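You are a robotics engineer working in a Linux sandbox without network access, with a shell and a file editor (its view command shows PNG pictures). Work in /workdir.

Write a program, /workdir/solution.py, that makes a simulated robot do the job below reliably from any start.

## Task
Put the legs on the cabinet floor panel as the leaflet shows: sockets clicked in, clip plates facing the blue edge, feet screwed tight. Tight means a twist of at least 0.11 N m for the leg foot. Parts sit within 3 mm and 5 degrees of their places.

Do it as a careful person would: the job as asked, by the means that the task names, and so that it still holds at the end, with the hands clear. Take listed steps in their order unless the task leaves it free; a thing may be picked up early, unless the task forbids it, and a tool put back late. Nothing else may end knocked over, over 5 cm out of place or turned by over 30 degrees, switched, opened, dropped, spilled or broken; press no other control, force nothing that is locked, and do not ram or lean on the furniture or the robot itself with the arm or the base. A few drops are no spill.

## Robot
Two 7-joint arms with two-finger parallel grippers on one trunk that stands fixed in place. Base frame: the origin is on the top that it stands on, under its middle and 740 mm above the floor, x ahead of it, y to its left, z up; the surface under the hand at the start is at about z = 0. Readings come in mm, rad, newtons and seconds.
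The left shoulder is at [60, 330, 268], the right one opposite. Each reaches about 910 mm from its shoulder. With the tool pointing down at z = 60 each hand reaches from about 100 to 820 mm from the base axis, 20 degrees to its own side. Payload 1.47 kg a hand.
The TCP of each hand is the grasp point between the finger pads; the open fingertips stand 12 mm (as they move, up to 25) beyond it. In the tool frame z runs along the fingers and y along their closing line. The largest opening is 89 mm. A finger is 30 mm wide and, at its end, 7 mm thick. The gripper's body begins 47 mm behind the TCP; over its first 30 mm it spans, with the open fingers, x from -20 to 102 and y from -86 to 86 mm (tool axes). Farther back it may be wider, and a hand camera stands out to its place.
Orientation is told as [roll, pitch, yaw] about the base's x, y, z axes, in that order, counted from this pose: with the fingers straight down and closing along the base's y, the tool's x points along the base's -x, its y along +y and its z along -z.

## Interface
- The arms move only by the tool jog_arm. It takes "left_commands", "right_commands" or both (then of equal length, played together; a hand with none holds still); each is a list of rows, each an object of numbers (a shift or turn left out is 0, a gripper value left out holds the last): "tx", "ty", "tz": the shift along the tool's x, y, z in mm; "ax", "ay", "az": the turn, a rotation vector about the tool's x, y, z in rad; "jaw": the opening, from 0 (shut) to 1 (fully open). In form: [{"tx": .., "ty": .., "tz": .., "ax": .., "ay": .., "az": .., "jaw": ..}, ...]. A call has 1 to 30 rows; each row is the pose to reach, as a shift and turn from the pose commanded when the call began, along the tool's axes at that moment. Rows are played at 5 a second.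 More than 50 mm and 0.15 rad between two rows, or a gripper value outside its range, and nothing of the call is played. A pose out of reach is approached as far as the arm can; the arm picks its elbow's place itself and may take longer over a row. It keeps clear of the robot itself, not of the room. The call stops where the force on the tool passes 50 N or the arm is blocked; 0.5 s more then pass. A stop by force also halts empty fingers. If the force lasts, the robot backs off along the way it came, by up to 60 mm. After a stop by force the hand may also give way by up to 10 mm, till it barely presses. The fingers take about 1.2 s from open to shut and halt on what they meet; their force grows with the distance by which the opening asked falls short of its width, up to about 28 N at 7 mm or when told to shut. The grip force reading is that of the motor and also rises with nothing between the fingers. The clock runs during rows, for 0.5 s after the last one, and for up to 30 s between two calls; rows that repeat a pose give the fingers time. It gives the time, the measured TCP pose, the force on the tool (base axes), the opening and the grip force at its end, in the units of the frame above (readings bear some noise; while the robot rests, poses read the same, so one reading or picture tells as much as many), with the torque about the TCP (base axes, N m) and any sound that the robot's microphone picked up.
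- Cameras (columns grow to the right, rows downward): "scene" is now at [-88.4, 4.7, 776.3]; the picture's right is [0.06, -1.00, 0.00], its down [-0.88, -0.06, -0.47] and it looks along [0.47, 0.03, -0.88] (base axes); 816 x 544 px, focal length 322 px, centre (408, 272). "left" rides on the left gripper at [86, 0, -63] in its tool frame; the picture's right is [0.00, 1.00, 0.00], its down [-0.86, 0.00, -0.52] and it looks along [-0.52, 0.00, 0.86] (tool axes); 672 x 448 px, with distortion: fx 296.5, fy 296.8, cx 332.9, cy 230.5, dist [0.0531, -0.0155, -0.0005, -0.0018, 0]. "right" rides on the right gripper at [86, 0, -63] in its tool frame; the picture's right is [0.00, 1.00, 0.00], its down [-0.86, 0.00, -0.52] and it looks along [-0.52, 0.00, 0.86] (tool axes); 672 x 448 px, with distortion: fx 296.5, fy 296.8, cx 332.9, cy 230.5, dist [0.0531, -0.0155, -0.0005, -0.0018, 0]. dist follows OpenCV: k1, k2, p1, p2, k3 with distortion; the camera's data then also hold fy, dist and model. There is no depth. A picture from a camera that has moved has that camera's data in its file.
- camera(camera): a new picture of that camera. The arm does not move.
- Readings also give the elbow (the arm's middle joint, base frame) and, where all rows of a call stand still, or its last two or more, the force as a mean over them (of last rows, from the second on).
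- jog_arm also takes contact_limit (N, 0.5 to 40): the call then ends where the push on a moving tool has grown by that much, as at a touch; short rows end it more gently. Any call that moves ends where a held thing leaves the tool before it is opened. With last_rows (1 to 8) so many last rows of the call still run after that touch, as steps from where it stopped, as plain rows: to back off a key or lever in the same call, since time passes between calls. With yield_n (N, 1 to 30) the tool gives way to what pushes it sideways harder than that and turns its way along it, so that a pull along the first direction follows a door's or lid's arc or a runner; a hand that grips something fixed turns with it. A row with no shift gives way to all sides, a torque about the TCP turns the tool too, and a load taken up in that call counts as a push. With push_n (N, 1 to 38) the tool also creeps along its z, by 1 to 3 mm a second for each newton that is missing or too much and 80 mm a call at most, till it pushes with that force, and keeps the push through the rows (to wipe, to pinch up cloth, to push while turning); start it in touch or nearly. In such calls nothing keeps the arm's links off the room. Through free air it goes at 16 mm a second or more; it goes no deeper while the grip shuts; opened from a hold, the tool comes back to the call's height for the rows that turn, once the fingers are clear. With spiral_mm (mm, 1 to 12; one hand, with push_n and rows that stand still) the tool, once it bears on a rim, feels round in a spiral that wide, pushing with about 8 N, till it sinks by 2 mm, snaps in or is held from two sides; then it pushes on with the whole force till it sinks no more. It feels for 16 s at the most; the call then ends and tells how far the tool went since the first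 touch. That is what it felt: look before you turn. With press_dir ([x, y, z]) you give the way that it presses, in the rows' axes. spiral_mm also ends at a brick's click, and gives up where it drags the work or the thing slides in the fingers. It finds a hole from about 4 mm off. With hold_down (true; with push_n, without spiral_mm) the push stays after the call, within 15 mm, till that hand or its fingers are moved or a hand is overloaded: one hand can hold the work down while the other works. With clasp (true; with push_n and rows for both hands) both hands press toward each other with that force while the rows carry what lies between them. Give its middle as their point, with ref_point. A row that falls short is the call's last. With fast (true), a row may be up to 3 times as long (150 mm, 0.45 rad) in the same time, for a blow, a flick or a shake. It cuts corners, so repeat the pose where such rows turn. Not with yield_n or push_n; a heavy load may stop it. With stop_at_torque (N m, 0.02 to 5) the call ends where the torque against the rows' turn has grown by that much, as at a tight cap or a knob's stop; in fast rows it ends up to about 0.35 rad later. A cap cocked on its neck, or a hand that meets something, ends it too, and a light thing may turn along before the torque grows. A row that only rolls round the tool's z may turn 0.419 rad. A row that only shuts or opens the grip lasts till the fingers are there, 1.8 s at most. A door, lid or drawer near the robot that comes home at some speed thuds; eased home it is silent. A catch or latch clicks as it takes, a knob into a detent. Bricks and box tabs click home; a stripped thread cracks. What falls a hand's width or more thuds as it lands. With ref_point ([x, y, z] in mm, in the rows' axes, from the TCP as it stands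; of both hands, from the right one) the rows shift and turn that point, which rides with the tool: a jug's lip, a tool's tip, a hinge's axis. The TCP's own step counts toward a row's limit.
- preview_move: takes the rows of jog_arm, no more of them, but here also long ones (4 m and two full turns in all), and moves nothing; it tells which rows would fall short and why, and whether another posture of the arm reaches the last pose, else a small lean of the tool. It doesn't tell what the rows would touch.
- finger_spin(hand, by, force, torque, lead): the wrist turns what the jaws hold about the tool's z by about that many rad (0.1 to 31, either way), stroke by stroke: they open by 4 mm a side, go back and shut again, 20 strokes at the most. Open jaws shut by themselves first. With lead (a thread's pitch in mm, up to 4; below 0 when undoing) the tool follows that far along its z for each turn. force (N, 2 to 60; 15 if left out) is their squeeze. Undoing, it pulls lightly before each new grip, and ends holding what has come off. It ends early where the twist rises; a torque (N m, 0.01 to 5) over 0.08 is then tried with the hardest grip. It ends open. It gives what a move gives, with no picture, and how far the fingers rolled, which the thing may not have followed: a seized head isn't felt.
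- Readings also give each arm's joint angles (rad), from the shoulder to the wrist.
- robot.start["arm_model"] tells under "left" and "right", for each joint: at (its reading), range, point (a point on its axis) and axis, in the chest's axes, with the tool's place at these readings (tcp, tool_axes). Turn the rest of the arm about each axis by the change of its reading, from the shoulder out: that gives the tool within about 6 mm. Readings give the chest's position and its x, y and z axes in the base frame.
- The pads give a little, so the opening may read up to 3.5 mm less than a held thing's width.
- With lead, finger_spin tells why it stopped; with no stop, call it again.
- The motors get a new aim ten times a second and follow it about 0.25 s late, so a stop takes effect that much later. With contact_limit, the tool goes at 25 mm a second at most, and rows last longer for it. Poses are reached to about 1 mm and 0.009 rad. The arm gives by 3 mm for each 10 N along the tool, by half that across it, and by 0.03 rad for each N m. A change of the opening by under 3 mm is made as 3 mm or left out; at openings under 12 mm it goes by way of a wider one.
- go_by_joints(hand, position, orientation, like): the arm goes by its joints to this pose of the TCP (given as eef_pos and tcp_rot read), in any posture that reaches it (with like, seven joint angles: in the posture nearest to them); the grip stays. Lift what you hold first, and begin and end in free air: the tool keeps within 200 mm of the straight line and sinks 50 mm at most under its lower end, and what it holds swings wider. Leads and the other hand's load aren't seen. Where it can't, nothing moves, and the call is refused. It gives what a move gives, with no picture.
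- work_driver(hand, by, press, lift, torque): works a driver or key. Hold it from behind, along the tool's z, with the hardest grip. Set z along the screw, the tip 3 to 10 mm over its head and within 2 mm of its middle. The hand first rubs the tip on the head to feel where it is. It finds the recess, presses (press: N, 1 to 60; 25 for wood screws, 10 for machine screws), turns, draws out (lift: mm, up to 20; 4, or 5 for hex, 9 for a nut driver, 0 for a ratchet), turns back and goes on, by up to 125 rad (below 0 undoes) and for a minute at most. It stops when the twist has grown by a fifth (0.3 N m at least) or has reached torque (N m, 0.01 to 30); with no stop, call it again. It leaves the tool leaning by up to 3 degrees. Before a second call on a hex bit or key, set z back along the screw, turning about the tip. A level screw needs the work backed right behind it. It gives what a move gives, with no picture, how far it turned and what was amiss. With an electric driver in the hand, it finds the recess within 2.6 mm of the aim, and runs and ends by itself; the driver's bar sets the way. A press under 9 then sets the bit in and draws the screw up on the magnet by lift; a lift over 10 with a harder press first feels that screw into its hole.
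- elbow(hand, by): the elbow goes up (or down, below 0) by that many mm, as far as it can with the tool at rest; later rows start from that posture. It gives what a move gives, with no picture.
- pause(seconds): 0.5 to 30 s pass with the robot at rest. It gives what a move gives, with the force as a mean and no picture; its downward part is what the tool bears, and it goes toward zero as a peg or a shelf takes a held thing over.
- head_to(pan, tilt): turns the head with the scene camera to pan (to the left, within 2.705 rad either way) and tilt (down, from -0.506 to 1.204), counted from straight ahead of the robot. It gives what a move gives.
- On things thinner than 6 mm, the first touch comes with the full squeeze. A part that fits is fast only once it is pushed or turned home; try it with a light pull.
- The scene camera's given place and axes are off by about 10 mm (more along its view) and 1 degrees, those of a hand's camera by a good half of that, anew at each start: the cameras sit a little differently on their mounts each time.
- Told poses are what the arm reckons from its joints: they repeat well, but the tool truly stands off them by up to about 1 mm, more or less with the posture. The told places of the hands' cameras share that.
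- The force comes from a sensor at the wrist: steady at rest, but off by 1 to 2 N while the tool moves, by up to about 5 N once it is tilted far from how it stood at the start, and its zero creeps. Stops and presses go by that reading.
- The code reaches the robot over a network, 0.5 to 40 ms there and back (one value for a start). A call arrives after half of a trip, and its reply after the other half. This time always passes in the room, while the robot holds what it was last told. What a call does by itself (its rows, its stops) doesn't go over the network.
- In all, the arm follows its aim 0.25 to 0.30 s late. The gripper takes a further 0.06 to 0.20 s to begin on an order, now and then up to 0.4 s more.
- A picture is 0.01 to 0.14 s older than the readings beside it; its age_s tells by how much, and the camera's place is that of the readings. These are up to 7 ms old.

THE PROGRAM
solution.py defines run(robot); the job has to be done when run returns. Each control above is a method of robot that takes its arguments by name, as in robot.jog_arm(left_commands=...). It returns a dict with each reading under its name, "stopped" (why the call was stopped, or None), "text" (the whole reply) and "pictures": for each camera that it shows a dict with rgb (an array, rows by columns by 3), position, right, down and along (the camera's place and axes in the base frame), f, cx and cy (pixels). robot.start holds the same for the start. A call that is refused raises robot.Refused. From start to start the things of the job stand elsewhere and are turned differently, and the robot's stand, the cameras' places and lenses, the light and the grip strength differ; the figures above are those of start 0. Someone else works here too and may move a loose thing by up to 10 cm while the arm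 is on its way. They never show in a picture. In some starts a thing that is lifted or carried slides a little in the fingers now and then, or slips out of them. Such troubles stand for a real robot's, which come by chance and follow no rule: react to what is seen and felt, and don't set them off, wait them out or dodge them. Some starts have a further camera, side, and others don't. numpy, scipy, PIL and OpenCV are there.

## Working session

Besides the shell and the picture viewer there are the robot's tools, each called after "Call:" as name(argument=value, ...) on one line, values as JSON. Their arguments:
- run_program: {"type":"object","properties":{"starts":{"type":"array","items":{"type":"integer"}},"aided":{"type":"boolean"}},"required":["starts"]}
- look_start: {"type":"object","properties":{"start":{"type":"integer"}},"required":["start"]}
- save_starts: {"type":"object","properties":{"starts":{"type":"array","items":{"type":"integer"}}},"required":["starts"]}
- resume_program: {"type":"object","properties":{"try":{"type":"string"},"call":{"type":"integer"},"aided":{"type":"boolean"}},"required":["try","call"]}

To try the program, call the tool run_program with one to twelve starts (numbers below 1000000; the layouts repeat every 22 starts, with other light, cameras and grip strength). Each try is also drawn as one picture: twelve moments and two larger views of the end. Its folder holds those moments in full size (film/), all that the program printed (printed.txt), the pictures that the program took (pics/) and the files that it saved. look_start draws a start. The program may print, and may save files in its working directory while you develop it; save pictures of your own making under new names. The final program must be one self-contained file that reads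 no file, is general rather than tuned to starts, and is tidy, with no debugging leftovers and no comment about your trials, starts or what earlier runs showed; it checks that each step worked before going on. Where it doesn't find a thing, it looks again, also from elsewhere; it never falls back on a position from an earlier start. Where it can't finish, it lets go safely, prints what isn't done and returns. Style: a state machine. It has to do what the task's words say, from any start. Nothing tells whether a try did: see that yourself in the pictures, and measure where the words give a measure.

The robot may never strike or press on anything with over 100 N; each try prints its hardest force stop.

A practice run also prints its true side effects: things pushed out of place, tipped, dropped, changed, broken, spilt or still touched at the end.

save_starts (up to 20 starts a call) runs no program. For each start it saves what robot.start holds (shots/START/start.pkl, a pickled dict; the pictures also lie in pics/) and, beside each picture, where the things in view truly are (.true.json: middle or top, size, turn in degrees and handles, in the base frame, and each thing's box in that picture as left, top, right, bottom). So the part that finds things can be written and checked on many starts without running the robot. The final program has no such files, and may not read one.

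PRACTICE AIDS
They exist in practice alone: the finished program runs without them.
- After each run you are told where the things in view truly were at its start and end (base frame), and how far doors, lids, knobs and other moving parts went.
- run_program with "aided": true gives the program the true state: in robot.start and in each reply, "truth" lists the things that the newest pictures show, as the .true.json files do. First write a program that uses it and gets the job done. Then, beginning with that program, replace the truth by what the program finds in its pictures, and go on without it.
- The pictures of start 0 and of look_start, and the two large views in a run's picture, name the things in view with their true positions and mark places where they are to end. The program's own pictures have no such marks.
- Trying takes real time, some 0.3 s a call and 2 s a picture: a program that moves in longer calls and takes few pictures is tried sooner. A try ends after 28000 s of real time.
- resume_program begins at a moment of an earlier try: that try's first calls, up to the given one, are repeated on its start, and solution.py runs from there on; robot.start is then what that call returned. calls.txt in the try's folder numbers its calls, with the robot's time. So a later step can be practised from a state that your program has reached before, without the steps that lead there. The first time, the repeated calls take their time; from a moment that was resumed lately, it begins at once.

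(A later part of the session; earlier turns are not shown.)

View /workdir/view/a.png

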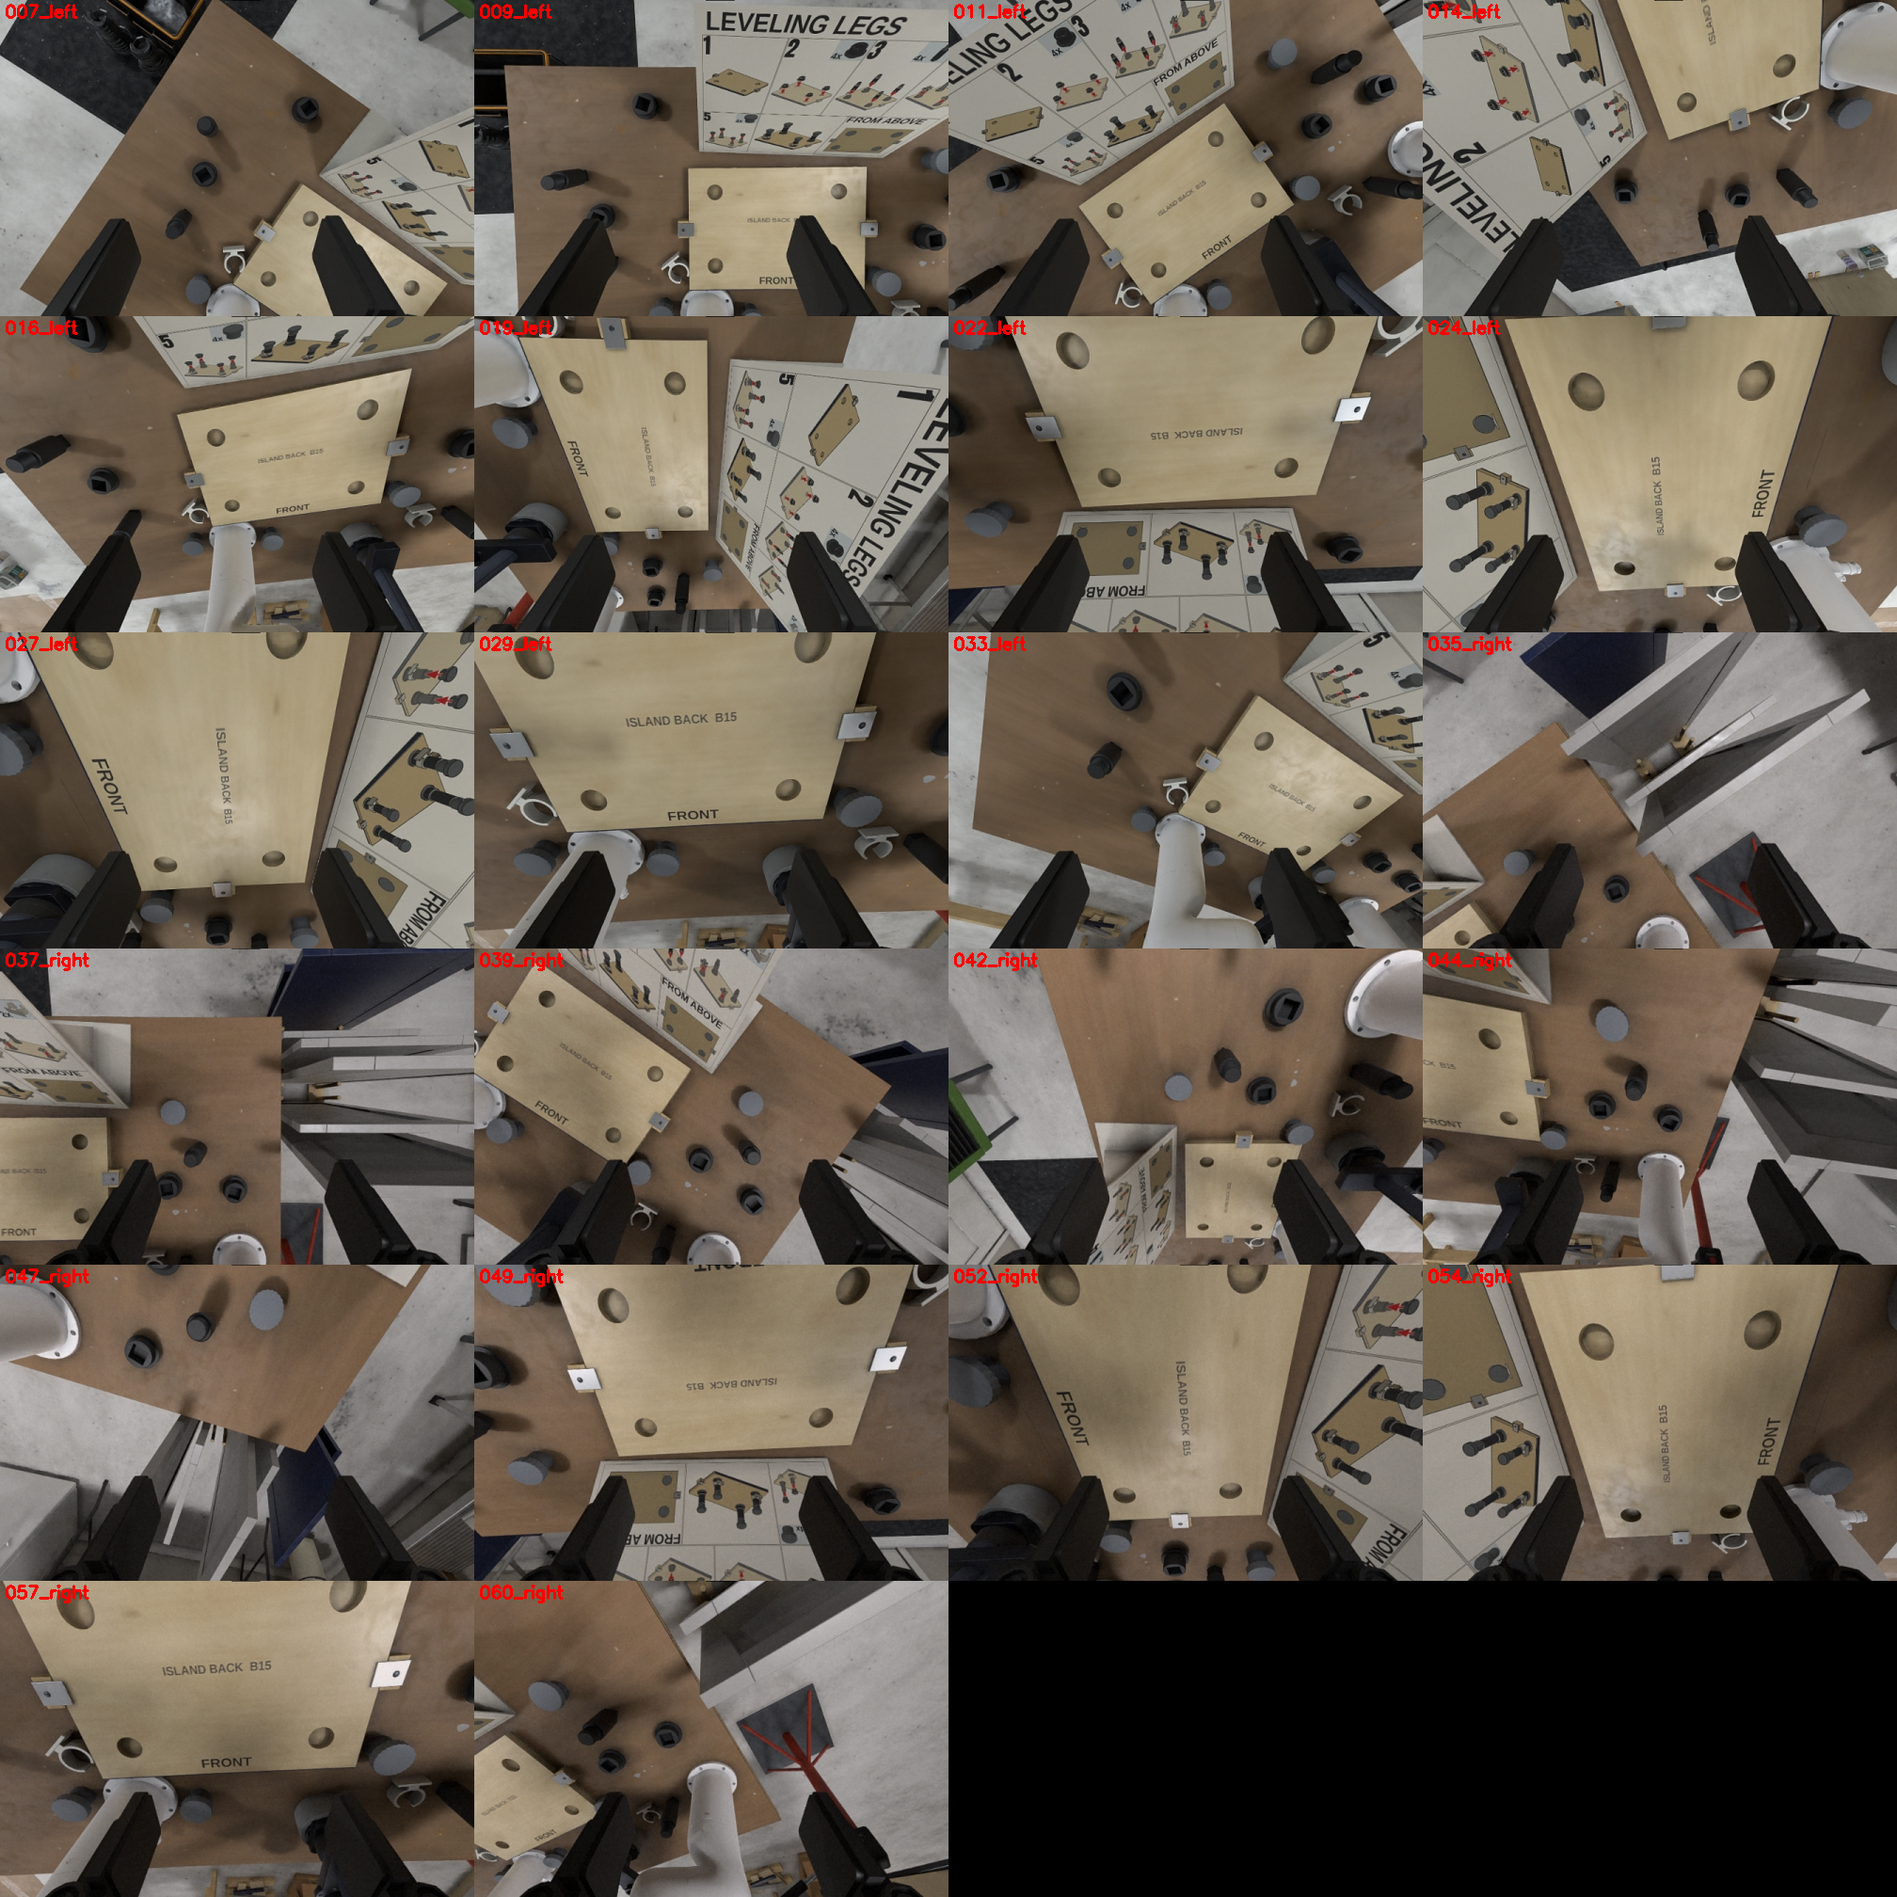

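Call:
run_program(starts=[44,46,48,49,50,51,52,53,54], aided=true)

```text
start 44: the program ran to its end; ended at 69 s after 50 calls; force stops 0; side effects: none; picture: runs/017_start44/film.png
truly, at the start (base frame, mm): cabinet leg middle [295.0, 476.0, 52.0], turned -79.0 degrees; toe kick clip middle [551.0, 410.0, 10.0], turned 154.0 degrees; cabinet leg middle [443.0, -160.0, 52.0], turned -157.0 degrees; toe kick clip middle [394.0, -287.0, 10.0], turned 160.0 degrees; cabinet leg middle [418.0, 347.0, 52.0], turned 95.0 degrees; cabinet leg middle [64.0, -204.0, 52.0], turned 142.0 degrees; leg socket middle [432.0, 455.0, 18.0], turned 167.0 degrees; leg foot middle [162.0, 393.0, 19.0], turned 163.0 degrees; leg socket middle [198.0, -167.0, 18.0], turned -1.0 degrees; leg foot middle [236.0, -417.0, 19.0], turned -14.0 degrees; leg socket middle [185.0, 304.0, 18.0], turned 169.0 degrees; leg foot middle [451.0, 577.0, 19.0], turned -92.0 degrees; leg socket middle [549.0, -232.0, 18.0], turned 60.0 degrees; leg foot middle [502.0, -388.0, 19.0], turned -55.0 degrees; leaflet middle [601.0, 108.0, 133.0], turned -90.0 degrees
truly, at the end (base frame, mm): cabinet leg middle [295.0, 476.0, 52.0], turned -79.0 degrees; toe kick clip middle [551.0, 410.0, 10.0], turned 154.0 degrees; cabinet leg middle [443.0, -160.0, 52.0], turned -157.0 degrees; toe kick clip middle [394.0, -287.0, 10.0], turned 160.0 degrees; cabinet leg middle [418.0, 347.0, 52.0], turned 95.0 degrees; cabinet leg middle [64.0, -204.0, 52.0], turned 142.0 degrees; leg socket middle [432.0, 455.0, 18.0], turned 167.0 degrees; leg foot middle [162.0, 393.0, 19.0], turned 163.0 degrees; leg socket middle [198.0, -167.0, 18.0], turned -1.0 degrees; leg foot middle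 [236.0, -417.0, 19.0], turned -14.0 degrees; leg socket middle [185.0, 304.0, 18.0], turned 169.0 degrees; leg foot middle [451.0, 577.0, 19.0], turned -92.0 degrees; leg socket middle [549.0, -232.0, 18.0], turned 60.0 degrees; leg foot middle [502.0, -388.0, 19.0], turned -55.0 degrees

start 46: the program ran to its end; ended at 67 s after 50 calls; force stops 0; side effects: none; picture: runs/017_start46/film.png
truly, at the start (base frame, mm): cabinet leg middle [345.0, 343.0, 52.0], turned 61.0 degrees; toe kick clip middle [81.0, 164.0, 10.0], turned 157.0 degrees; cabinet leg middle [526.0, -429.0, 52.0], turned 163.0 degrees; toe kick clip middle [130.0, -52.0, 10.0], turned -134.0 degrees; cabinet leg middle [470.0, 431.0, 52.0], turned -172.0 degrees; cabinet leg middle [418.0, -321.0, 52.0], turned -75.0 degrees; leg socket middle [340.0, 435.0, 18.0], turned -13.0 degrees; leg foot middle [427.0, 358.0, 19.0], turned 7.0 degrees; leg socket middle [522.0, -332.0, 18.0], turned -152.0 degrees; leg foot middle [245.0, -376.0, 19.0], turned 176.0 degrees; leg socket middle [571.0, 327.0, 18.0], turned 61.0 degrees; leg foot middle [210.0, 313.0, 19.0], turned 118.0 degrees; leg socket middle [383.0, -236.0, 18.0], turned 180.0 degrees; leg foot middle [198.0, -257.0, 19.0], turned -56.0 degrees; leaflet middle [558.0, 1.0, 133.0], turned -91.0 degrees
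truly, at the end (base frame, mm): cabinet leg middle [345.0, 343.0, 52.0], turned 61.0 degrees; toe kick clip middle [81.0, 164.0, 10.0], turned 157.0 degrees; cabinet leg middle [526.0, -429.0, 52.0], turned 163.0 degrees; toe kick clip middle [130.0, -52.0, 10.0], turned -134.0 degrees; cabinet leg middle [470.0, 431.0, 52.0], turned -172.0 degrees; cabinet leg middle [418.0, -321.0, 52.0], turned -75.0 degrees; leg socket middle [340.0, 435.0, 18.0], turned -13.0 degrees; leg foot middle [427.0, 358.0, 19.0], turned 7.0 degrees; leg socket middle [522.0, -332.0, 18.0], turned -152.0 degrees; leg foot middle [245.0, -376.0, 19.0], turned 176.0 degrees; leg socket middle [571.0, 327.0, 18.0], turned 61.0 degrees; leg foot middle [210.0, 313.0, 19.0], turned 118.0 degrees; leg socket middle [383.0, -236.0, 18.0], turned 180.0 degrees; leg foot middle [198.0, -257.0, 19.0], turned -56.0 degrees

start 48: the program ran to its end; ended at 67 s after 50 calls; force stops 0; side effects: none; picture: runs/017_start48/film.png
truly, at the start (base frame, mm): cabinet leg middle [367.0, 271.0, 52.0], turned -121.0 degrees; toe kick clip middle [336.0, 466.0, 10.0], turned -141.0 degrees; cabinet leg middle [397.0, -464.0, 52.0], turned 175.0 degrees; toe kick clip middle [291.0, -284.0, 10.0], turned -164.0 degrees; cabinet leg middle [305.0, 339.0, 52.0], turned -41.0 degrees; cabinet leg middle [509.0, -455.0, 52.0], turned -110.0 degrees; leg socket middle [119.0, -8.0, 18.0], turned 58.0 degrees; leg foot middle [407.0, 379.0, 19.0], turned -91.0 degrees; leg socket middle [435.0, -264.0, 18.0], turned 67.0 degrees; leg socket middle [250.0, 215.0, 18.0], turned 15.0 degrees; leg foot middle [613.0, 293.0, 19.0], turned -84.0 degrees; leg socket middle [361.0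, -375.0, 18.0], turned -160.0 degrees; leg foot middle [169.0, -212.0, 19.0], turned 50.0 degrees; leaflet middle [605.0, -55.0, 133.0], turned -91.0 degrees
truly, at the end (base frame, mm): cabinet leg middle [367.0, 271.0, 52.0], turned -121.0 degrees; toe kick clip middle [336.0, 466.0, 10.0], turned -141.0 degrees; cabinet leg middle [397.0, -464.0, 52.0], turned 175.0 degrees; toe kick clip middle [291.0, -284.0, 10.0], turned -164.0 degrees; cabinet leg middle [305.0, 339.0, 52.0], turned -41.0 degrees; cabinet leg middle [509.0, -455.0, 52.0], turned -110.0 degrees; leg socket middle [119.0, -8.0, 18.0], turned 58.0 degrees; leg foot middle [407.0, 379.0, 19.0], turned -91.0 degrees; leg socket middle [435.0, -264.0, 18.0], turned 67.0 degrees; leg foot middle [170.0, -480.0, 19.0], turned -51.0 degrees; leg socket middle [250.0, 215.0, 18.0], turned 15.0 degrees; leg foot middle [613.0, 293.0, 19.0], turned -84.0 degrees; leg socket middle [361.0, -375.0, 18.0], turned -160.0 degrees; leg foot middle [169.0, -212.0, 19.0], turned 50.0 degrees

start 49: the program ran to its end; ended at 68 s after 50 calls; force stops 0; side effects: none; picture: runs/017_start49/film.png
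truly, at the start (base frame, mm): cabinet leg middle [195.0, 339.0, 52.0], turned 54.0 degrees; cabinet leg middle [478.0, -230.0, 52.0], turned -157.0 degrees; toe kick clip middle [167.0, -157.0, 10.0], turned 79.0 degrees; cabinet leg middle [367.0, 521.0, 52.0], turned 100.0 degrees; cabinet leg middle [482.0, -305.0, 52.0], turned 124.0 degrees; leg socket middle [90.0, 68.0, 18.0], turned -177.0 degrees; leg foot middle [433.0, 438.0, 19.0], turned 43.0 degrees; leg socket middle [284.0, -183.0, 18.0], turned 139.0 degrees; leg foot middle [266.0, -393.0, 19.0], turned 99.0 degrees; leg socket middle [548.0, 434.0, 18.0], turned 153.0 degrees; leg foot middle [276.0, 418.0, 19.0], turned -46.0 degrees; leg socket middle [383.0, -177.0, 18.0], turned 150.0 degrees; leg foot middle [603.0, -178.0, 19.0], turned 133.0 degrees; leaflet middle [574.0, 128.0, 133.0], turned -87.0 degrees
truly, at the end (base frame, mm): cabinet leg middle [195.0, 339.0, 52.0], turned 54.0 degrees; toe kick clip middle [105.0, 515.0, 10.0], turned 133.0 degrees; cabinet leg middle [478.0, -230.0, 52.0], turned -157.0 degrees; toe kick clip middle [167.0, -157.0, 10.0], turned 79.0 degrees; cabinet leg middle [367.0, 521.0, 52.0], turned 100.0 degrees; cabinet leg middle [482.0, -305.0, 52.0], turned 124.0 degrees; leg socket middle [90.0, 68.0, 18.0], turned -177.0 degrees; leg foot middle [433.0, 438.0, 19.0], turned 43.0 degrees; leg socket middle [284.0, -183.0, 18.0], turned 139.0 degrees; leg foot middle [266.0, -393.0, 19.0], turned 99.0 degrees; leg socket middle [548.0, 434.0, 18.0], turned 153.0 degrees; leg foot middle [276.0, 418.0, 19.0], turned -46.0 degrees; leg socket middle [383.0, -177.0, 18.0], turned 150.0 degrees; leg foot middle [603.0, -178.0, 19.0], turned 133.0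 degrees

start 50: the program ran to its end; ended at 68 s after 50 calls; force stops 0; side effects: none; picture: runs/017_start50/film.png
truly, at the start (base frame, mm): cabinet leg middle [372.0, 326.0, 52.0], turned -124.0 degrees; toe kick clip middle [142.0, 255.0, 10.0], turned 71.0 degrees; cabinet leg middle [323.0, -265.0, 52.0], turned 77.0 degrees; toe kick clip middle [250.0, -363.0, 10.0], turned -88.0 degrees; cabinet leg middle [570.0, 281.0, 52.0], turned -157.0 degrees; cabinet leg middle [530.0, -510.0, 52.0], turned -51.0 degrees; leg socket middle [483.0, 258.0, 18.0], turned -148.0 degrees; leg foot middle [367.0, 455.0, 19.0], turned 71.0 degrees; leg socket middle [419.0, -377.0, 18.0], turned 164.0 degrees; leg foot middle [290.0, -471.0, 19.0], turned -77.0 degrees; leg socket middle [97.0, 106.0, 18.0], turned 136.0 degrees; leg foot middle [270.0, 191.0, 19.0], turned -149.0 degrees; leg socket middle [384.0, -556.0, 18.0], turned -132.0 degrees; leg foot middle [248.0, -287.0, 19.0], turned -19.0 degrees; leaflet middle [614.0, -41.0, 133.0], turned -87.0 degrees
truly, at the end (base frame, mm): cabinet leg middle [372.0, 326.0, 52.0], turned -124.0 degrees; toe kick clip middle [142.0, 255.0, 10.0], turned 71.0 degrees; cabinet leg middle [323.0, -265.0, 52.0], turned 77.0 degrees; toe kick clip middle [250.0, -363.0, 10.0], turned -88.0 degrees; cabinet leg middle [570.0, 281.0, 52.0], turned -157.0 degrees; cabinet leg middle [530.0, -510.0, 52.0], turned -51.0 degrees; leg socket middle [483.0, 258.0, 18.0], turned -148.0 degrees; leg foot middle [367.0, 455.0, 19.0], turned 71.0 degrees; leg socket middle [419.0, -377.0, 18.0], turned 164.0 degrees; leg foot middle [290.0, -471.0, 19.0], turned -77.0 degrees; leg socket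 middle [97.0, 106.0, 18.0], turned 136.0 degrees; leg foot middle [270.0, 191.0, 19.0], turned -149.0 degrees; leg socket middle [384.0, -556.0, 18.0], turned -132.0 degrees; leg foot middle [248.0, -287.0, 19.0], turned -19.0 degrees

start 51: the program ran to its end; ended at 67 s after 50 calls; force stops 0; side effects: none; picture: runs/017_start51/film.png
truly, at the start (base frame, mm): cabinet leg middle [520.0, 398.0, 52.0], turned -94.0 degrees; toe kick clip middle [637.0, 418.0, 10.0], turned 129.0 degrees; cabinet leg middle [455.0, -351.0, 52.0], turned 34.0 degrees; toe kick clip middle [79.0, -231.0, 10.0], turned 143.0 degrees; cabinet leg middle [416.0, 450.0, 52.0], turned -150.0 degrees; cabinet leg middle [614.0, -319.0, 52.0], turned 69.0 degrees; leg socket middle [190.0, 275.0, 18.0], turned 7.0 degrees; leg foot middle [98.0, 34.0, 19.0], turned -85.0 degrees; leg socket middle [303.0, -182.0, 18.0], turned -36.0 degrees; leg foot middle [204.0, -248.0, 19.0], turned 25.0 degrees; leg socket middle [329.0, 571.0, 18.0], turned -139.0 degrees; leg foot middle [322.0, 452.0, 19.0], turned 143.0 degrees; leg socket middle [514.0, -182.0, 18.0], turned -20.0 degrees; leg foot middle [343.0, -293.0, 19.0], turned 52.0 degrees; leaflet middle [615.0, 88.0, 133.0], turned -92.0 degrees
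truly, at the end (base frame, mm): cabinet leg middle [520.0, 398.0, 52.0], turned -94.0 degrees; toe kick clip middle [637.0, 418.0, 10.0], turned 129.0 degrees; cabinet leg middle [455.0, -351.0, 52.0], turned 34.0 degrees; toe kick clip middle [79.0, -231.0, 10.0], turned 143.0 degrees; cabinet leg middle [416.0, 450.0, 52.0], turned -150.0 degrees; cabinet leg middle [614.0, -319.0, 52.0], turned 69.0 degrees; leg socket middle [190.0, 275.0, 18.0], turned 7.0 degrees; leg foot middle [98.0, 34.0, 19.0], turned -85.0 degrees; leg socket middle [303.0, -182.0, 18.0], turned -36.0 degrees; leg foot middle [204.0, -248.0, 19.0], turned 25.0 degrees; leg socket middle [329.0, 571.0, 18.0], turned -139.0 degrees; leg foot middle [322.0, 452.0, 19.0], turned 143.0 degrees; leg socket middle [514.0, -182.0, 18.0], turned -20.0 degrees; leg foot middle [343.0, -293.0, 19.0], turned 52.0 degrees

start 52: the program ran to its end; ended at 66 s after 50 calls; force stops 0; side effects: none; picture: runs/017_start52/film.png
truly, at the start (base frame, mm): cabinet leg middle [578.0, 497.0, 52.0], turned 105.0 degrees; toe kick clip middle [258.0, 510.0, 10.0], turned -5.0 degrees; cabinet leg middle [531.0, -253.0, 52.0], turned 169.0 degrees; toe kick clip middle [214.0, -371.0, 10.0], turned -179.0 degrees; cabinet leg middle [419.0, 309.0, 52.0], turned 97.0 degrees; cabinet leg middle [618.0, -209.0, 52.0], turned -121.0 degrees; leg socket middle [425.0, 498.0, 18.0], turned 24.0 degrees; leg foot middle [190.0, 113.0, 19.0], turned -111.0 degrees; leg foot middle [212.0, -284.0, 19.0], turned 100.0 degrees; leg socket middle [322.0, 352.0, 18.0], turned -91.0 degrees; leg foot middle [221.0, 315.0, 19.0], turned -105.0 degrees; leg socket middle [301.0, -270.0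, 18.0], turned -64.0 degrees; leg foot middle [502.0, -385.0, 19.0], turned -111.0 degrees; leaflet middle [612.0, 50.0, 133.0], turned -88.0 degrees
truly, at the end (base frame, mm): cabinet leg middle [578.0, 497.0, 52.0], turned 105.0 degrees; toe kick clip middle [258.0, 510.0, 10.0], turned -5.0 degrees; cabinet leg middle [531.0, -253.0, 52.0], turned 169.0 degrees; toe kick clip middle [214.0, -371.0, 10.0], turned -179.0 degrees; cabinet leg middle [419.0, 309.0, 52.0], turned 97.0 degrees; cabinet leg middle [618.0, -209.0, 52.0], turned -121.0 degrees; leg socket middle [425.0, 498.0, 18.0], turned 24.0 degrees; leg foot middle [190.0, 113.0, 19.0], turned -111.0 degrees; leg socket middle [137.0, -419.0, 18.0], turned -91.0 degrees; leg foot middle [212.0, -284.0, 19.0], turned 100.0 degrees; leg socket middle [322.0, 352.0, 18.0], turned -91.0 degrees; leg foot middle [221.0, 315.0, 19.0], turned -105.0 degrees; leg socket middle [301.0, -270.0, 18.0], turned -64.0 degrees; leg foot middle [502.0, -385.0, 19.0], turned -111.0 degrees

start 53: the program ran to its end; ended at 66 s after 50 calls; force stops 0; side effects: none; picture: runs/017_start53/film.png
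truly, at the start (base frame, mm): cabinet leg middle [198.0, 393.0, 52.0], turned -123.0 degrees; toe kick clip middle [33.0, 100.0, 10.0], turned 111.0 degrees; cabinet leg middle [351.0, -199.0, 53.0], turned 75.0 degrees; toe kick clip middle [243.0, -236.0, 10.0], turned 66.0 degrees; cabinet leg middle [251.0, 252.0, 52.0], turned 171.0 degrees; cabinet leg middle [365.0, -457.0, 52.0], turned -69.0 degrees; leg socket middle [406.0, 269.0, 18.0], turned -64.0 degrees; leg foot middle [242.0, 484.0, 19.0], turned -122.0 degrees; leg foot middle [11.0, -175.0, 19.0], turned -79.0 degrees; leg socket middle [505.0, 492.0, 18.0], turned 138.0 degrees; leg foot middle [67.0, 197.0, 19.0], turned -131.0 degrees; leg socket middle [453.0, -301.0, 18.0], turned -110.0 degrees; leg foot middle [372.0, -346.0, 19.0], turned 91.0 degrees; leaflet middle [570.0, 19.0, 133.0], turned -87.0 degrees
truly, at the end (base frame, mm): cabinet leg middle [198.0, 393.0, 52.0], turned -123.0 degrees; toe kick clip middle [33.0, 100.0, 10.0], turned 111.0 degrees; cabinet leg middle [351.0, -199.0, 53.0], turned 75.0 degrees; toe kick clip middle [243.0, -236.0, 10.0], turned 66.0 degrees; cabinet leg middle [251.0, 252.0, 52.0], turned 171.0 degrees; cabinet leg middle [365.0, -457.0, 52.0], turned -69.0 degrees; leg socket middle [406.0, 269.0, 18.0], turned -64.0 degrees; leg foot middle [242.0, 484.0, 19.0], turned -122.0 degrees; leg socket middle [149.0, -483.0, 18.0], turned -81.0 degrees; leg foot middle [11.0, -175.0, 19.0], turned -79.0 degrees; leg socket middle [505.0, 492.0, 18.0], turned 138.0 degrees; leg foot middle [67.0, 197.0, 19.0], turned -131.0 degrees; leg socket middle [453.0, -301.0, 18.0], turned -110.0 degrees; leg foot middle [372.0, -346.0, 19.0], turned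 91.0 degrees

start 54: the program ran to its end; ended at 66 s after 50 calls; force stops 0; side effects: none; picture: runs/017_start54/film.png
truly, at the start (base frame, mm): cabinet leg middle [479.0, 289.0, 52.0], turned 28.0 degrees; toe kick clip middle [447.0, 419.0, 10.0], turned -119.0 degrees; cabinet leg middle [553.0, -209.0, 52.0], turned -60.0 degrees; toe kick clip middle [200.0, -284.0, 10.0], turned 20.0 degrees; cabinet leg middle [556.0, 350.0, 52.0], turned 142.0 degrees; cabinet leg middle [284.0, -168.0, 52.0], turned -94.0 degrees; leg socket middle [429.0, 551.0, 18.0], turned 109.0 degrees; leg foot middle [636.0, 502.0, 19.0], turned -99.0 degrees; leg socket middle [551.0, -296.0, 18.0], turned -34.0 degrees; leg foot middle [311.0, -293.0, 19.0], turned 96.0 degrees; leg foot middle [285.0, 359.0, 19.0], turned -45.0 degrees; leg socket middle [456.0, -430.0, 18.0], turned -97.0 degrees; leg foot middle [305.0, -410.0, 19.0], turned 20.0 degrees; leaflet middle [629.0, 70.0, 133.0], turned -90.0 degrees
truly, at the end (base frame, mm): cabinet leg middle [479.0, 289.0, 52.0], turned 28.0 degrees; toe kick clip middle [447.0, 419.0, 10.0], turned -119.0 degrees; cabinet leg middle [553.0, -209.0, 52.0], turned -60.0 degrees; toe kick clip middle [200.0, -284.0, 10.0], turned 20.0 degrees; cabinet leg middle [556.0, 350.0, 52.0], turned 142.0 degrees; cabinet leg middle [284.0, -168.0, 52.0], turned -94.0 degrees; leg socket middle [429.0, 551.0, 18.0], turned 109.0 degrees; leg foot middle [636.0, 502.0, 19.0], turned -99.0 degrees; leg socket middle [551.0, -296.0, 18.0], turned -34.0 degrees; leg foot middle [311.0, -293.0, 19.0], turned 96.0 degrees; leg socket middle [115.0, 458.0, 18.0], turned 53.0 degrees; leg foot middle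 [285.0, 359.0, 19.0], turned -45.0 degrees; leg socket middle [456.0, -430.0, 18.0], turned -97.0 degrees; leg foot middle [305.0, -410.0, 19.0], turned 20.0 degrees
```

Call:
run_program(starts=[56,58,59,60,61,62,63,64,65], aided=true)

```text
start 56: the program ran to its end; ended at 68 s after 50 calls; force stops 0; side effects: none; picture: runs/018_start56/film.png
truly, at the start (base frame, mm): cabinet leg middle [352.0, 261.0, 52.0], turned -71.0 degrees; toe kick clip middle [358.0, 380.0, 10.0], turned 137.0 degrees; cabinet leg middle [386.0, -309.0, 52.0], turned 82.0 degrees; toe kick clip middle [265.0, -389.0, 10.0], turned -69.0 degrees; cabinet leg middle [603.0, 336.0, 52.0], turned -25.0 degrees; cabinet leg middle [86.0, -197.0, 52.0], turned -142.0 degrees; leg foot middle [139.0, 181.0, 19.0], turned -44.0 degrees; leg socket middle [286.0, -484.0, 18.0], turned -10.0 degrees; leg foot middle [182.0, -211.0, 19.0], turned 166.0 degrees; leg socket middle [519.0, 452.0, 18.0], turned 101.0 degrees; leg foot middle [182.0, 364.0, 19.0], turned 69.0 degrees; leg socket middle [289.0, -278.0, 18.0], turned -170.0 degrees; leg foot middle [421.0, -420.0, 19.0], turned 27.0 degrees; leaflet middle [578.0, 41.0, 133.0], turned -89.0 degrees
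truly, at the end (base frame, mm): cabinet leg middle [352.0, 261.0, 52.0], turned -71.0 degrees; toe kick clip middle [358.0, 380.0, 10.0], turned 137.0 degrees; cabinet leg middle [386.0, -309.0, 52.0], turned 82.0 degrees; toe kick clip middle [265.0, -389.0, 10.0], turned -69.0 degrees; cabinet leg middle [603.0, 336.0, 52.0], turned -25.0 degrees; cabinet leg middle [86.0, -197.0, 52.0], turned -142.0 degrees; leg socket middle [111.0, 492.0, 18.0], turned 129.0 degrees; leg foot middle [139.0, 181.0, 19.0], turned -44.0 degrees; leg socket middle [286.0, -484.0, 18.0], turned -10.0 degrees; leg foot middle [182.0, -211.0, 19.0], turned 166.0 degrees; leg socket middle [519.0, 452.0, 18.0], turned 101.0 degrees; leg foot middle [182.0, 364.0, 19.0], turned 69.0 degrees; leg socket middle [289.0, -278.0, 18.0], turned -170.0 degrees; leg foot middle [421.0, -420.0, 19.0], turned 27.0 degrees

start 58: the program ran to its end; ended at 68 s after 50 calls; force stops 0; side effects: none; picture: runs/018_start58/film.png
truly, at the start (base frame, mm): toe kick clip middle [71.0, 216.0, 10.0], turned -94.0 degrees; cabinet leg middle [69.0, -180.0, 52.0], turned 35.0 degrees; toe kick clip middle [124.0, -71.0, 10.0], turned -103.0 degrees; cabinet leg middle [476.0, 481.0, 52.0], turned -159.0 degrees; cabinet leg middle [295.0, -411.0, 52.0], turned 110.0 degrees; leg socket middle [241.0, 437.0, 18.0], turned 71.0 degrees; leg foot middle [178.0, 561.0, 19.0], turned -137.0 degrees; leg socket middle [269.0, -140.0, 18.0], turned -60.0 degrees; leg foot middle [386.0, -299.0, 19.0], turned -16.0 degrees; leg socket middle [307.0, 543.0, 18.0], turned -2.0 degrees; leg foot middle [410.0, 377.0, 19.0], turned 150.0 degrees; leg socket middle [435.0, -165.0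, 18.0], turned -37.0 degrees; leg foot middle [186.0, -325.0, 19.0], turned 126.0 degrees; leaflet middle [562.0, 131.0, 133.0], turned -90.0 degrees
truly, at the end (base frame, mm): cabinet leg middle [39.0, 488.0, 52.0], turned 120.0 degrees; toe kick clip middle [71.0, 216.0, 10.0], turned -94.0 degrees; cabinet leg middle [69.0, -180.0, 52.0], turned 35.0 degrees; toe kick clip middle [124.0, -71.0, 10.0], turned -103.0 degrees; cabinet leg middle [476.0, 481.0, 52.0], turned -159.0 degrees; cabinet leg middle [295.0, -411.0, 52.0], turned 110.0 degrees; leg socket middle [241.0, 437.0, 18.0], turned 71.0 degrees; leg foot middle [178.0, 561.0, 19.0], turned -137.0 degrees; leg socket middle [269.0, -140.0, 18.0], turned -60.0 degrees; leg foot middle [386.0, -299.0, 19.0], turned -16.0 degrees; leg socket middle [307.0, 543.0, 18.0], turned -2.0 degrees; leg foot middle [410.0, 377.0, 19.0], turned 150.0 degrees; leg socket middle [435.0, -165.0, 18.0], turned -37.0 degrees; leg foot middle [186.0, -325.0, 19.0], turned 126.0 degrees

start 59: the program ran to its end; ended at 67 s after 50 calls; force stops 0; side effects: none; picture: runs/018_start59/film.png
truly, at the start (base frame, mm): cabinet leg middle [542.0, 438.0, 52.0], turned 61.0 degrees; toe kick clip middle [161.0, 235.0, 10.0], turned -54.0 degrees; cabinet leg middle [455.0, -250.0, 52.0], turned -13.0 degrees; toe kick clip middle [354.0, -286.0, 10.0], turned -77.0 degrees; cabinet leg middle [380.0, 318.0, 52.0], turned -7.0 degrees; cabinet leg middle [147.0, -227.0, 52.0], turned -98.0 degrees; leg socket middle [113.0, 61.0, 18.0], turned 20.0 degrees; leg foot middle [391.0, 423.0, 19.0], turned 29.0 degrees; leg socket middle [514.0, -509.0, 18.0], turned -60.0 degrees;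 leg foot middle [260.0, -442.0, 19.0], turned 170.0 degrees; leg socket middle [384.0, 229.0, 18.0], turned 63.0 degrees; leg foot middle [548.0, 261.0, 19.0], turned 143.0 degrees; leg socket middle [466.0, -371.0, 18.0], turned 34.0 degrees; leg foot middle [217.0, -329.0, 19.0], turned 68.0 degrees; leaflet middle [618.0, -98.0, 133.0], turned -92.0 degrees
truly, at the end (base frame, mm): cabinet leg middle [542.0, 438.0, 52.0], turned 61.0 degrees; toe kick clip middle [161.0, 235.0, 10.0], turned -54.0 degrees; cabinet leg middle [455.0, -250.0, 52.0], turned -13.0 degrees; toe kick clip middle [354.0, -286.0, 10.0], turned -77.0 degrees; cabinet leg middle [380.0, 318.0, 52.0], turned -7.0 degrees; cabinet leg middle [147.0, -227.0, 52.0], turned -98.0 degrees; leg socket middle [113.0, 61.0, 18.0], turned 20.0 degrees; leg foot middle [391.0, 423.0, 19.0], turned 29.0 degrees; leg socket middle [514.0, -509.0, 18.0], turned -60.0 degrees; leg foot middle [260.0, -442.0, 19.0], turned 170.0 degrees; leg socket middle [384.0, 229.0, 18.0], turned 63.0 degrees; leg foot middle [548.0, 261.0, 19.0], turned 143.0 degrees; leg socket middle [466.0, -371.0, 18.0], turned 34.0 degrees; leg foot middle [217.0, -329.0, 19.0], turned 68.0 degrees

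start 60: the program ran to its end; ended at 68 s after 50 calls; force stops 0; side effects: none; picture: runs/018_start60/film.png
truly, at the start (base frame, mm): cabinet leg middle [364.0, 602.0, 52.0], turned 92.0 degrees; toe kick clip middle [107.0, 199.0, 10.0], turned 8.0 degrees; cabinet leg middle [386.0, -118.0, 52.0], turned 149.0 degrees; toe kick clip middle [244.0, -111.0, 10.0], turned -70.0 degrees; cabinet leg middle [209.0, -406.0, 52.0], turned 96.0 degrees; leg foot middle [121.0, 76.0, 19.0], turned 9.0 degrees; leg socket middle [374.0, -409.0, 18.0], turned -33.0 degrees; leg foot middle [99.0, -205.0, 19.0], turned 137.0 degrees; leg foot middle [495.0, 400.0, 19.0], turned -1.0 degrees; leg socket middle [469.0, -222.0, 18.0], turned -23.0 degrees; leg foot middle [312.0, -258.0, 19.0], turned 116.0 degrees; leaflet middle [579.0, 74.0, 133.0], turned -90.0 degrees
truly, at the end (base frame, mm): cabinet leg middle [364.0, 602.0, 52.0], turned 92.0 degrees; toe kick clip middle [107.0, 199.0, 10.0], turned 8.0 degrees; cabinet leg middle [386.0, -118.0, 52.0], turned 149.0 degrees; toe kick clip middle [244.0, -111.0, 10.0], turned -70.0 degrees; cabinet leg middle [202.0, 339.0, 52.0], turned 4.0 degrees; cabinet leg middle [209.0, -406.0, 52.0], turned 96.0 degrees; leg socket middle [185.0, 626.0, 18.0], turned 114.0 degrees; leg foot middle [121.0, 76.0, 19.0], turned 9.0 degrees; leg socket middle [374.0, -409.0, 18.0], turned -33.0 degrees; leg foot middle [99.0, -205.0, 19.0], turned 137.0 degrees; leg socket middle [109.0, 438.0, 18.0], turned 40.0 degrees; leg foot middle [495.0, 400.0, 19.0], turned -1.0 degrees; leg socket middle [469.0, -222.0, 18.0], turned -23.0 degrees; leg foot middle [312.0, -258.0, 19.0], turned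 116.0 degrees

start 61: the program ran to its end; ended at 67 s after 50 calls; force stops 0; side effects: none; picture: runs/018_start61/film.png
truly, at the start (base frame, mm): cabinet leg middle [439.0, 289.0, 52.0], turned 67.0 degrees; toe kick clip middle [272.0, 523.0, 10.0], turned -156.0 degrees; cabinet leg middle [384.0, -302.0, 52.0], turned 61.0 degrees; toe kick clip middle [197.0, -207.0, 10.0], turned 45.0 degrees; cabinet leg middle [346.0, 395.0, 52.0], turned 60.0 degrees; cabinet leg middle [331.0, -237.0, 52.0], turned -81.0 degrees; leg socket middle [169.0, 207.0, 18.0], turned 41.0 degrees; leg foot middle [239.0, 394.0, 19.0], turned 111.0 degrees; leg socket middle [413.0, -392.0, 18.0], turned -50.0 degrees; leg foot middle [551.0, -315.0, 19.0], turned -169.0 degrees; leg socket middle [434.0, 391.0, 18.0], turned 169.0 degrees; leg foot middle [577.0, 563.0, 19.0], turned 150.0 degrees; leg socket middle [542.0, -220.0, 18.0], turned -62.0 degrees; leg foot middle [183.0, -382.0, 19.0], turned -38.0 degrees; leaflet middle [600.0, 54.0, 133.0], turned -90.0 degrees
truly, at the end (base frame, mm): cabinet leg middle [439.0, 289.0, 52.0], turned 67.0 degrees; toe kick clip middle [272.0, 523.0, 10.0], turned -156.0 degrees; cabinet leg middle [384.0, -302.0, 52.0], turned 61.0 degrees; toe kick clip middle [197.0, -207.0, 10.0], turned 45.0 degrees; cabinet leg middle [346.0, 395.0, 52.0], turned 60.0 degrees; cabinet leg middle [331.0, -237.0, 52.0], turned -81.0 degrees; leg socket middle [169.0, 207.0, 18.0], turned 41.0 degrees; leg foot middle [239.0, 394.0, 19.0], turned 111.0 degrees; leg socket middle [413.0, -392.0, 18.0], turned -50.0 degrees; leg foot middle [551.0, -315.0, 19.0], turned -169.0 degrees; leg socket middle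 [434.0, 391.0, 18.0], turned 169.0 degrees; leg foot middle [577.0, 563.0, 19.0], turned 150.0 degrees; leg socket middle [542.0, -220.0, 18.0], turned -62.0 degrees; leg foot middle [183.0, -382.0, 19.0], turned -38.0 degrees

start 62: the program ran to its end; ended at 68 s after 50 calls; force stops 0; side effects: none; picture: runs/018_start62/film.png
truly, at the start (base frame, mm): cabinet leg middle [305.0, 485.0, 52.0], turned 33.0 degrees; toe kick clip middle [229.0, 412.0, 10.0], turned 2.0 degrees; cabinet leg middle [166.0, -310.0, 52.0], turned 117.0 degrees; toe kick clip middle [471.0, -240.0, 10.0], turned 35.0 degrees; cabinet leg middle [320.0, 382.0, 52.0], turned 165.0 degrees; cabinet leg middle [29.0, -112.0, 52.0], turned 73.0 degrees; leg socket middle [44.0, 224.0, 18.0], turned -169.0 degrees; leg socket middle [225.0, -145.0, 18.0], turned 78.0 degrees; leg foot middle [319.0, -382.0, 19.0], turned 176.0 degrees; leg socket middle [-15.0, 447.0, 18.0], turned 24.0 degrees; leg foot middle [441.0, 383.0, 19.0], turned 94.0 degrees; leg socket middle [130.0, -177.0, 18.0], turned 52.0 degrees; leg foot middle [-23.0, -228.0, 19.0], turned -156.0 degrees; leaflet middle [507.0, 80.0, 133.0], turned -90.0 degrees
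truly, at the end (base frame, mm): cabinet leg middle [305.0, 485.0, 52.0], turned 33.0 degrees; toe kick clip middle [229.0, 412.0, 10.0], turned 2.0 degrees; cabinet leg middle [166.0, -310.0, 52.0], turned 117.0 degrees; toe kick clip middle [471.0, -240.0, 10.0], turned 35.0 degrees; cabinet leg middle [320.0, 382.0, 52.0], turned 165.0 degrees; cabinet leg middle [29.0, -112.0, 52.0], turned 73.0 degrees; leg socket middle [44.0, 224.0, 18.0], turned -169.0 degrees; leg foot middle [137.0, 469.0, 19.0], turned 93.0 degrees; leg socket middle [225.0, -145.0, 18.0], turned 78.0 degrees; leg foot middle [319.0, -382.0, 19.0], turned 176.0 degrees; leg socket middle [-15.0, 447.0, 18.0], turned 24.0 degrees; leg foot middle [441.0, 383.0, 19.0], turned 94.0 degrees; leg socket middle [130.0, -177.0, 18.0], turned 52.0 degrees; leg foot middle [-23.0, -228.0, 19.0], turned -156.0 degrees

start 63: the program ran to its end; ended at 66 s after 50 calls; force stops 0; side effects: none; picture: runs/018_start63/film.png
truly, at the start (base frame, mm): cabinet leg middle [347.0, 328.0, 52.0], turned -114.0 degrees; toe kick clip middle [64.0, 223.0, 10.0], turned -76.0 degrees; cabinet leg middle [263.0, -151.0, 52.0], turned 163.0 degrees; toe kick clip middle [181.0, -301.0, 10.0], turned 0.0 degrees; cabinet leg middle [571.0, 420.0, 52.0], turned 147.0 degrees; cabinet leg middle [453.0, -342.0, 52.0], turned -79.0 degrees; leg socket middle [154.0, 51.0, 18.0], turned 11.0 degrees; leg foot middle [239.0, 535.0, 19.0], turned 81.0 degrees; leg socket middle [279.0, -297.0, 18.0], turned -34.0 degrees; leg foot middle [663.0, -222.0, 19.0], turned 160.0 degrees; leg socket middle [403.0, 455.0, 18.0], turned -5.0 degrees; leg foot middle [267.0, 447.0, 19.0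], turned 6.0 degrees; leg socket middle [84.0, -201.0, 18.0], turned -64.0 degrees; leg foot middle [407.0, -205.0, 19.0], turned 44.0 degrees; leaflet middle [627.0, 62.0, 133.0], turned -91.0 degrees
truly, at the end (base frame, mm): cabinet leg middle [347.0, 328.0, 52.0], turned -114.0 degrees; toe kick clip middle [64.0, 223.0, 10.0], turned -76.0 degrees; cabinet leg middle [263.0, -151.0, 52.0], turned 163.0 degrees; toe kick clip middle [181.0, -301.0, 10.0], turned 0.0 degrees; cabinet leg middle [571.0, 420.0, 52.0], turned 147.0 degrees; cabinet leg middle [453.0, -342.0, 52.0], turned -79.0 degrees; leg socket middle [154.0, 51.0, 18.0], turned 11.0 degrees; leg foot middle [239.0, 535.0, 19.0], turned 81.0 degrees; leg socket middle [279.0, -297.0, 18.0], turned -34.0 degrees; leg foot middle [663.0, -222.0, 19.0], turned 160.0 degrees; leg socket middle [403.0, 455.0, 18.0], turned -5.0 degrees; leg foot middle [267.0, 447.0, 19.0], turned 6.0 degrees; leg socket middle [84.0, -201.0, 18.0], turned -64.0 degrees; leg foot middle [407.0, -205.0, 19.0], turned 44.0 degrees

start 64: the program ran to its end; ended at 68 s after 50 calls; force stops 0; side effects: none; picture: runs/018_start64/film.png
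truly, at the start (base frame, mm): cabinet leg middle [440.0, 358.0, 52.0], turned -129.0 degrees; toe kick clip middle [90.0, 125.0, 10.0], turned -141.0 degrees; cabinet leg middle [485.0, -347.0, 52.0], turned -89.0 degrees; toe kick clip middle [595.0, -290.0, 10.0], turned 165.0 degrees; cabinet leg middle [473.0, 252.0, 52.0], turned 48.0 degrees; cabinet leg middle [649.0, -428.0, 52.0], turned -139.0 degrees; leg socket middle [204.0, 354.0, 18.0], turned -44.0 degrees; leg foot middle [337.0, 429.0, 19.0], turned 136.0 degrees; leg socket middle [372.0, -457.0, 18.0], turned 35.0 degrees; leg foot middle [464.0, -264.0, 19.0], turned -145.0 degrees; leg socket middle [383.0, 274.0, 18.0], turned 173.0 degrees; leg foot middle [271.0, 221.0, 19.0], turned 58.0 degrees; leg socket middle [208.0, -426.0, 18.0], turned -47.0 degrees; leg foot middle [304.0, -268.0, 19.0], turned -34.0 degrees; leaflet middle [630.0, -25.0, 133.0], turned -89.0 degrees
truly, at the end (base frame, mm): cabinet leg middle [440.0, 358.0, 52.0], turned -129.0 degrees; toe kick clip middle [90.0, 125.0, 10.0], turned -141.0 degrees; cabinet leg middle [485.0, -347.0, 52.0], turned -89.0 degrees; toe kick clip middle [595.0, -290.0, 10.0], turned 165.0 degrees; cabinet leg middle [473.0, 252.0, 52.0], turned 48.0 degrees; cabinet leg middle [649.0, -428.0, 52.0], turned -139.0 degrees; leg socket middle [204.0, 354.0, 18.0], turned -44.0 degrees; leg foot middle [337.0, 429.0, 19.0], turned 136.0 degrees; leg socket middle [372.0, -457.0, 18.0], turned 35.0 degrees; leg foot middle [464.0, -264.0, 19.0], turned -145.0 degrees; leg socket middle [383.0, 274.0, 18.0], turned 173.0 degrees; leg foot middle [271.0, 221.0, 19.0], turned 58.0 degrees; leg socket middle [208.0, -426.0, 18.0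], turned -47.0 degrees; leg foot middle [304.0, -268.0, 19.0], turned -34.0 degrees

start 65: the program ran to its end; ended at 70 s after 50 calls; force stops 0; side effects: none; picture: runs/018_start65/film.png
truly, at the start (base frame, mm): cabinet leg middle [291.0, 292.0, 52.0], turned 167.0 degrees; toe kick clip middle [463.0, 406.0, 10.0], turned 114.0 degrees; cabinet leg middle [626.0, -204.0, 52.0], turned -59.0 degrees; toe kick clip middle [165.0, -264.0, 10.0], turned -112.0 degrees; cabinet leg middle [466.0, 533.0, 52.0], turned 104.0 degrees; cabinet leg middle [325.0, -284.0, 52.0], turned 26.0 degrees; leg socket middle [282.0, 378.0, 18.0], turned -133.0 degrees; leg foot middle [67.0, 232.0, 19.0], turned -1.0 degrees; leg socket middle [455.0, -338.0, 18.0], turned 43.0 degrees; leg foot middle [418.0, -198.0, 19.0], turned -136.0 degrees; leg socket middle [363.0, 533.0, 18.0], turned 66.0 degrees; leg foot middle [213.0, 482.0, 19.0], turned 89.0 degrees; leg socket middle [338.0, -415.0, 18.0], turned 125.0 degrees; leg foot middle [612.0, -284.0, 19.0], turned 153.0 degrees; leaflet middle [617.0, 66.0, 133.0], turned -86.0 degrees
truly, at the end (base frame, mm): cabinet leg middle [291.0, 292.0, 52.0], turned 167.0 degrees; toe kick clip middle [463.0, 406.0, 10.0], turned 114.0 degrees; cabinet leg middle [626.0, -204.0, 52.0], turned -59.0 degrees; toe kick clip middle [165.0, -264.0, 10.0], turned -112.0 degrees; cabinet leg middle [466.0, 533.0, 52.0], turned 104.0 degrees; cabinet leg middle [325.0, -284.0, 52.0], turned 26.0 degrees; leg socket middle [282.0, 378.0, 18.0], turned -133.0 degrees; leg foot middle [67.0, 232.0, 19.0], turned -1.0 degrees; leg socket middle [455.0, -338.0, 18.0], turned 43.0 degrees; leg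 foot middle [418.0, -198.0, 19.0], turned -136.0 degrees; leg socket middle [363.0, 533.0, 18.0], turned 66.0 degrees; leg foot middle [213.0, 482.0, 19.0], turned 89.0 degrees; leg socket middle [338.0, -415.0, 18.0], turned 125.0 degrees; leg foot middle [612.0, -284.0, 19.0], turned 153.0 degrees
```

```bash
cd /workdir; cat runs/01[78]*/printed.txt | sort | uniq -c; du -sh runs; df -h /workdir | tail -1
```

```text
522M	runs
/dev/vda        252G  2.1G   80G   3% /
```

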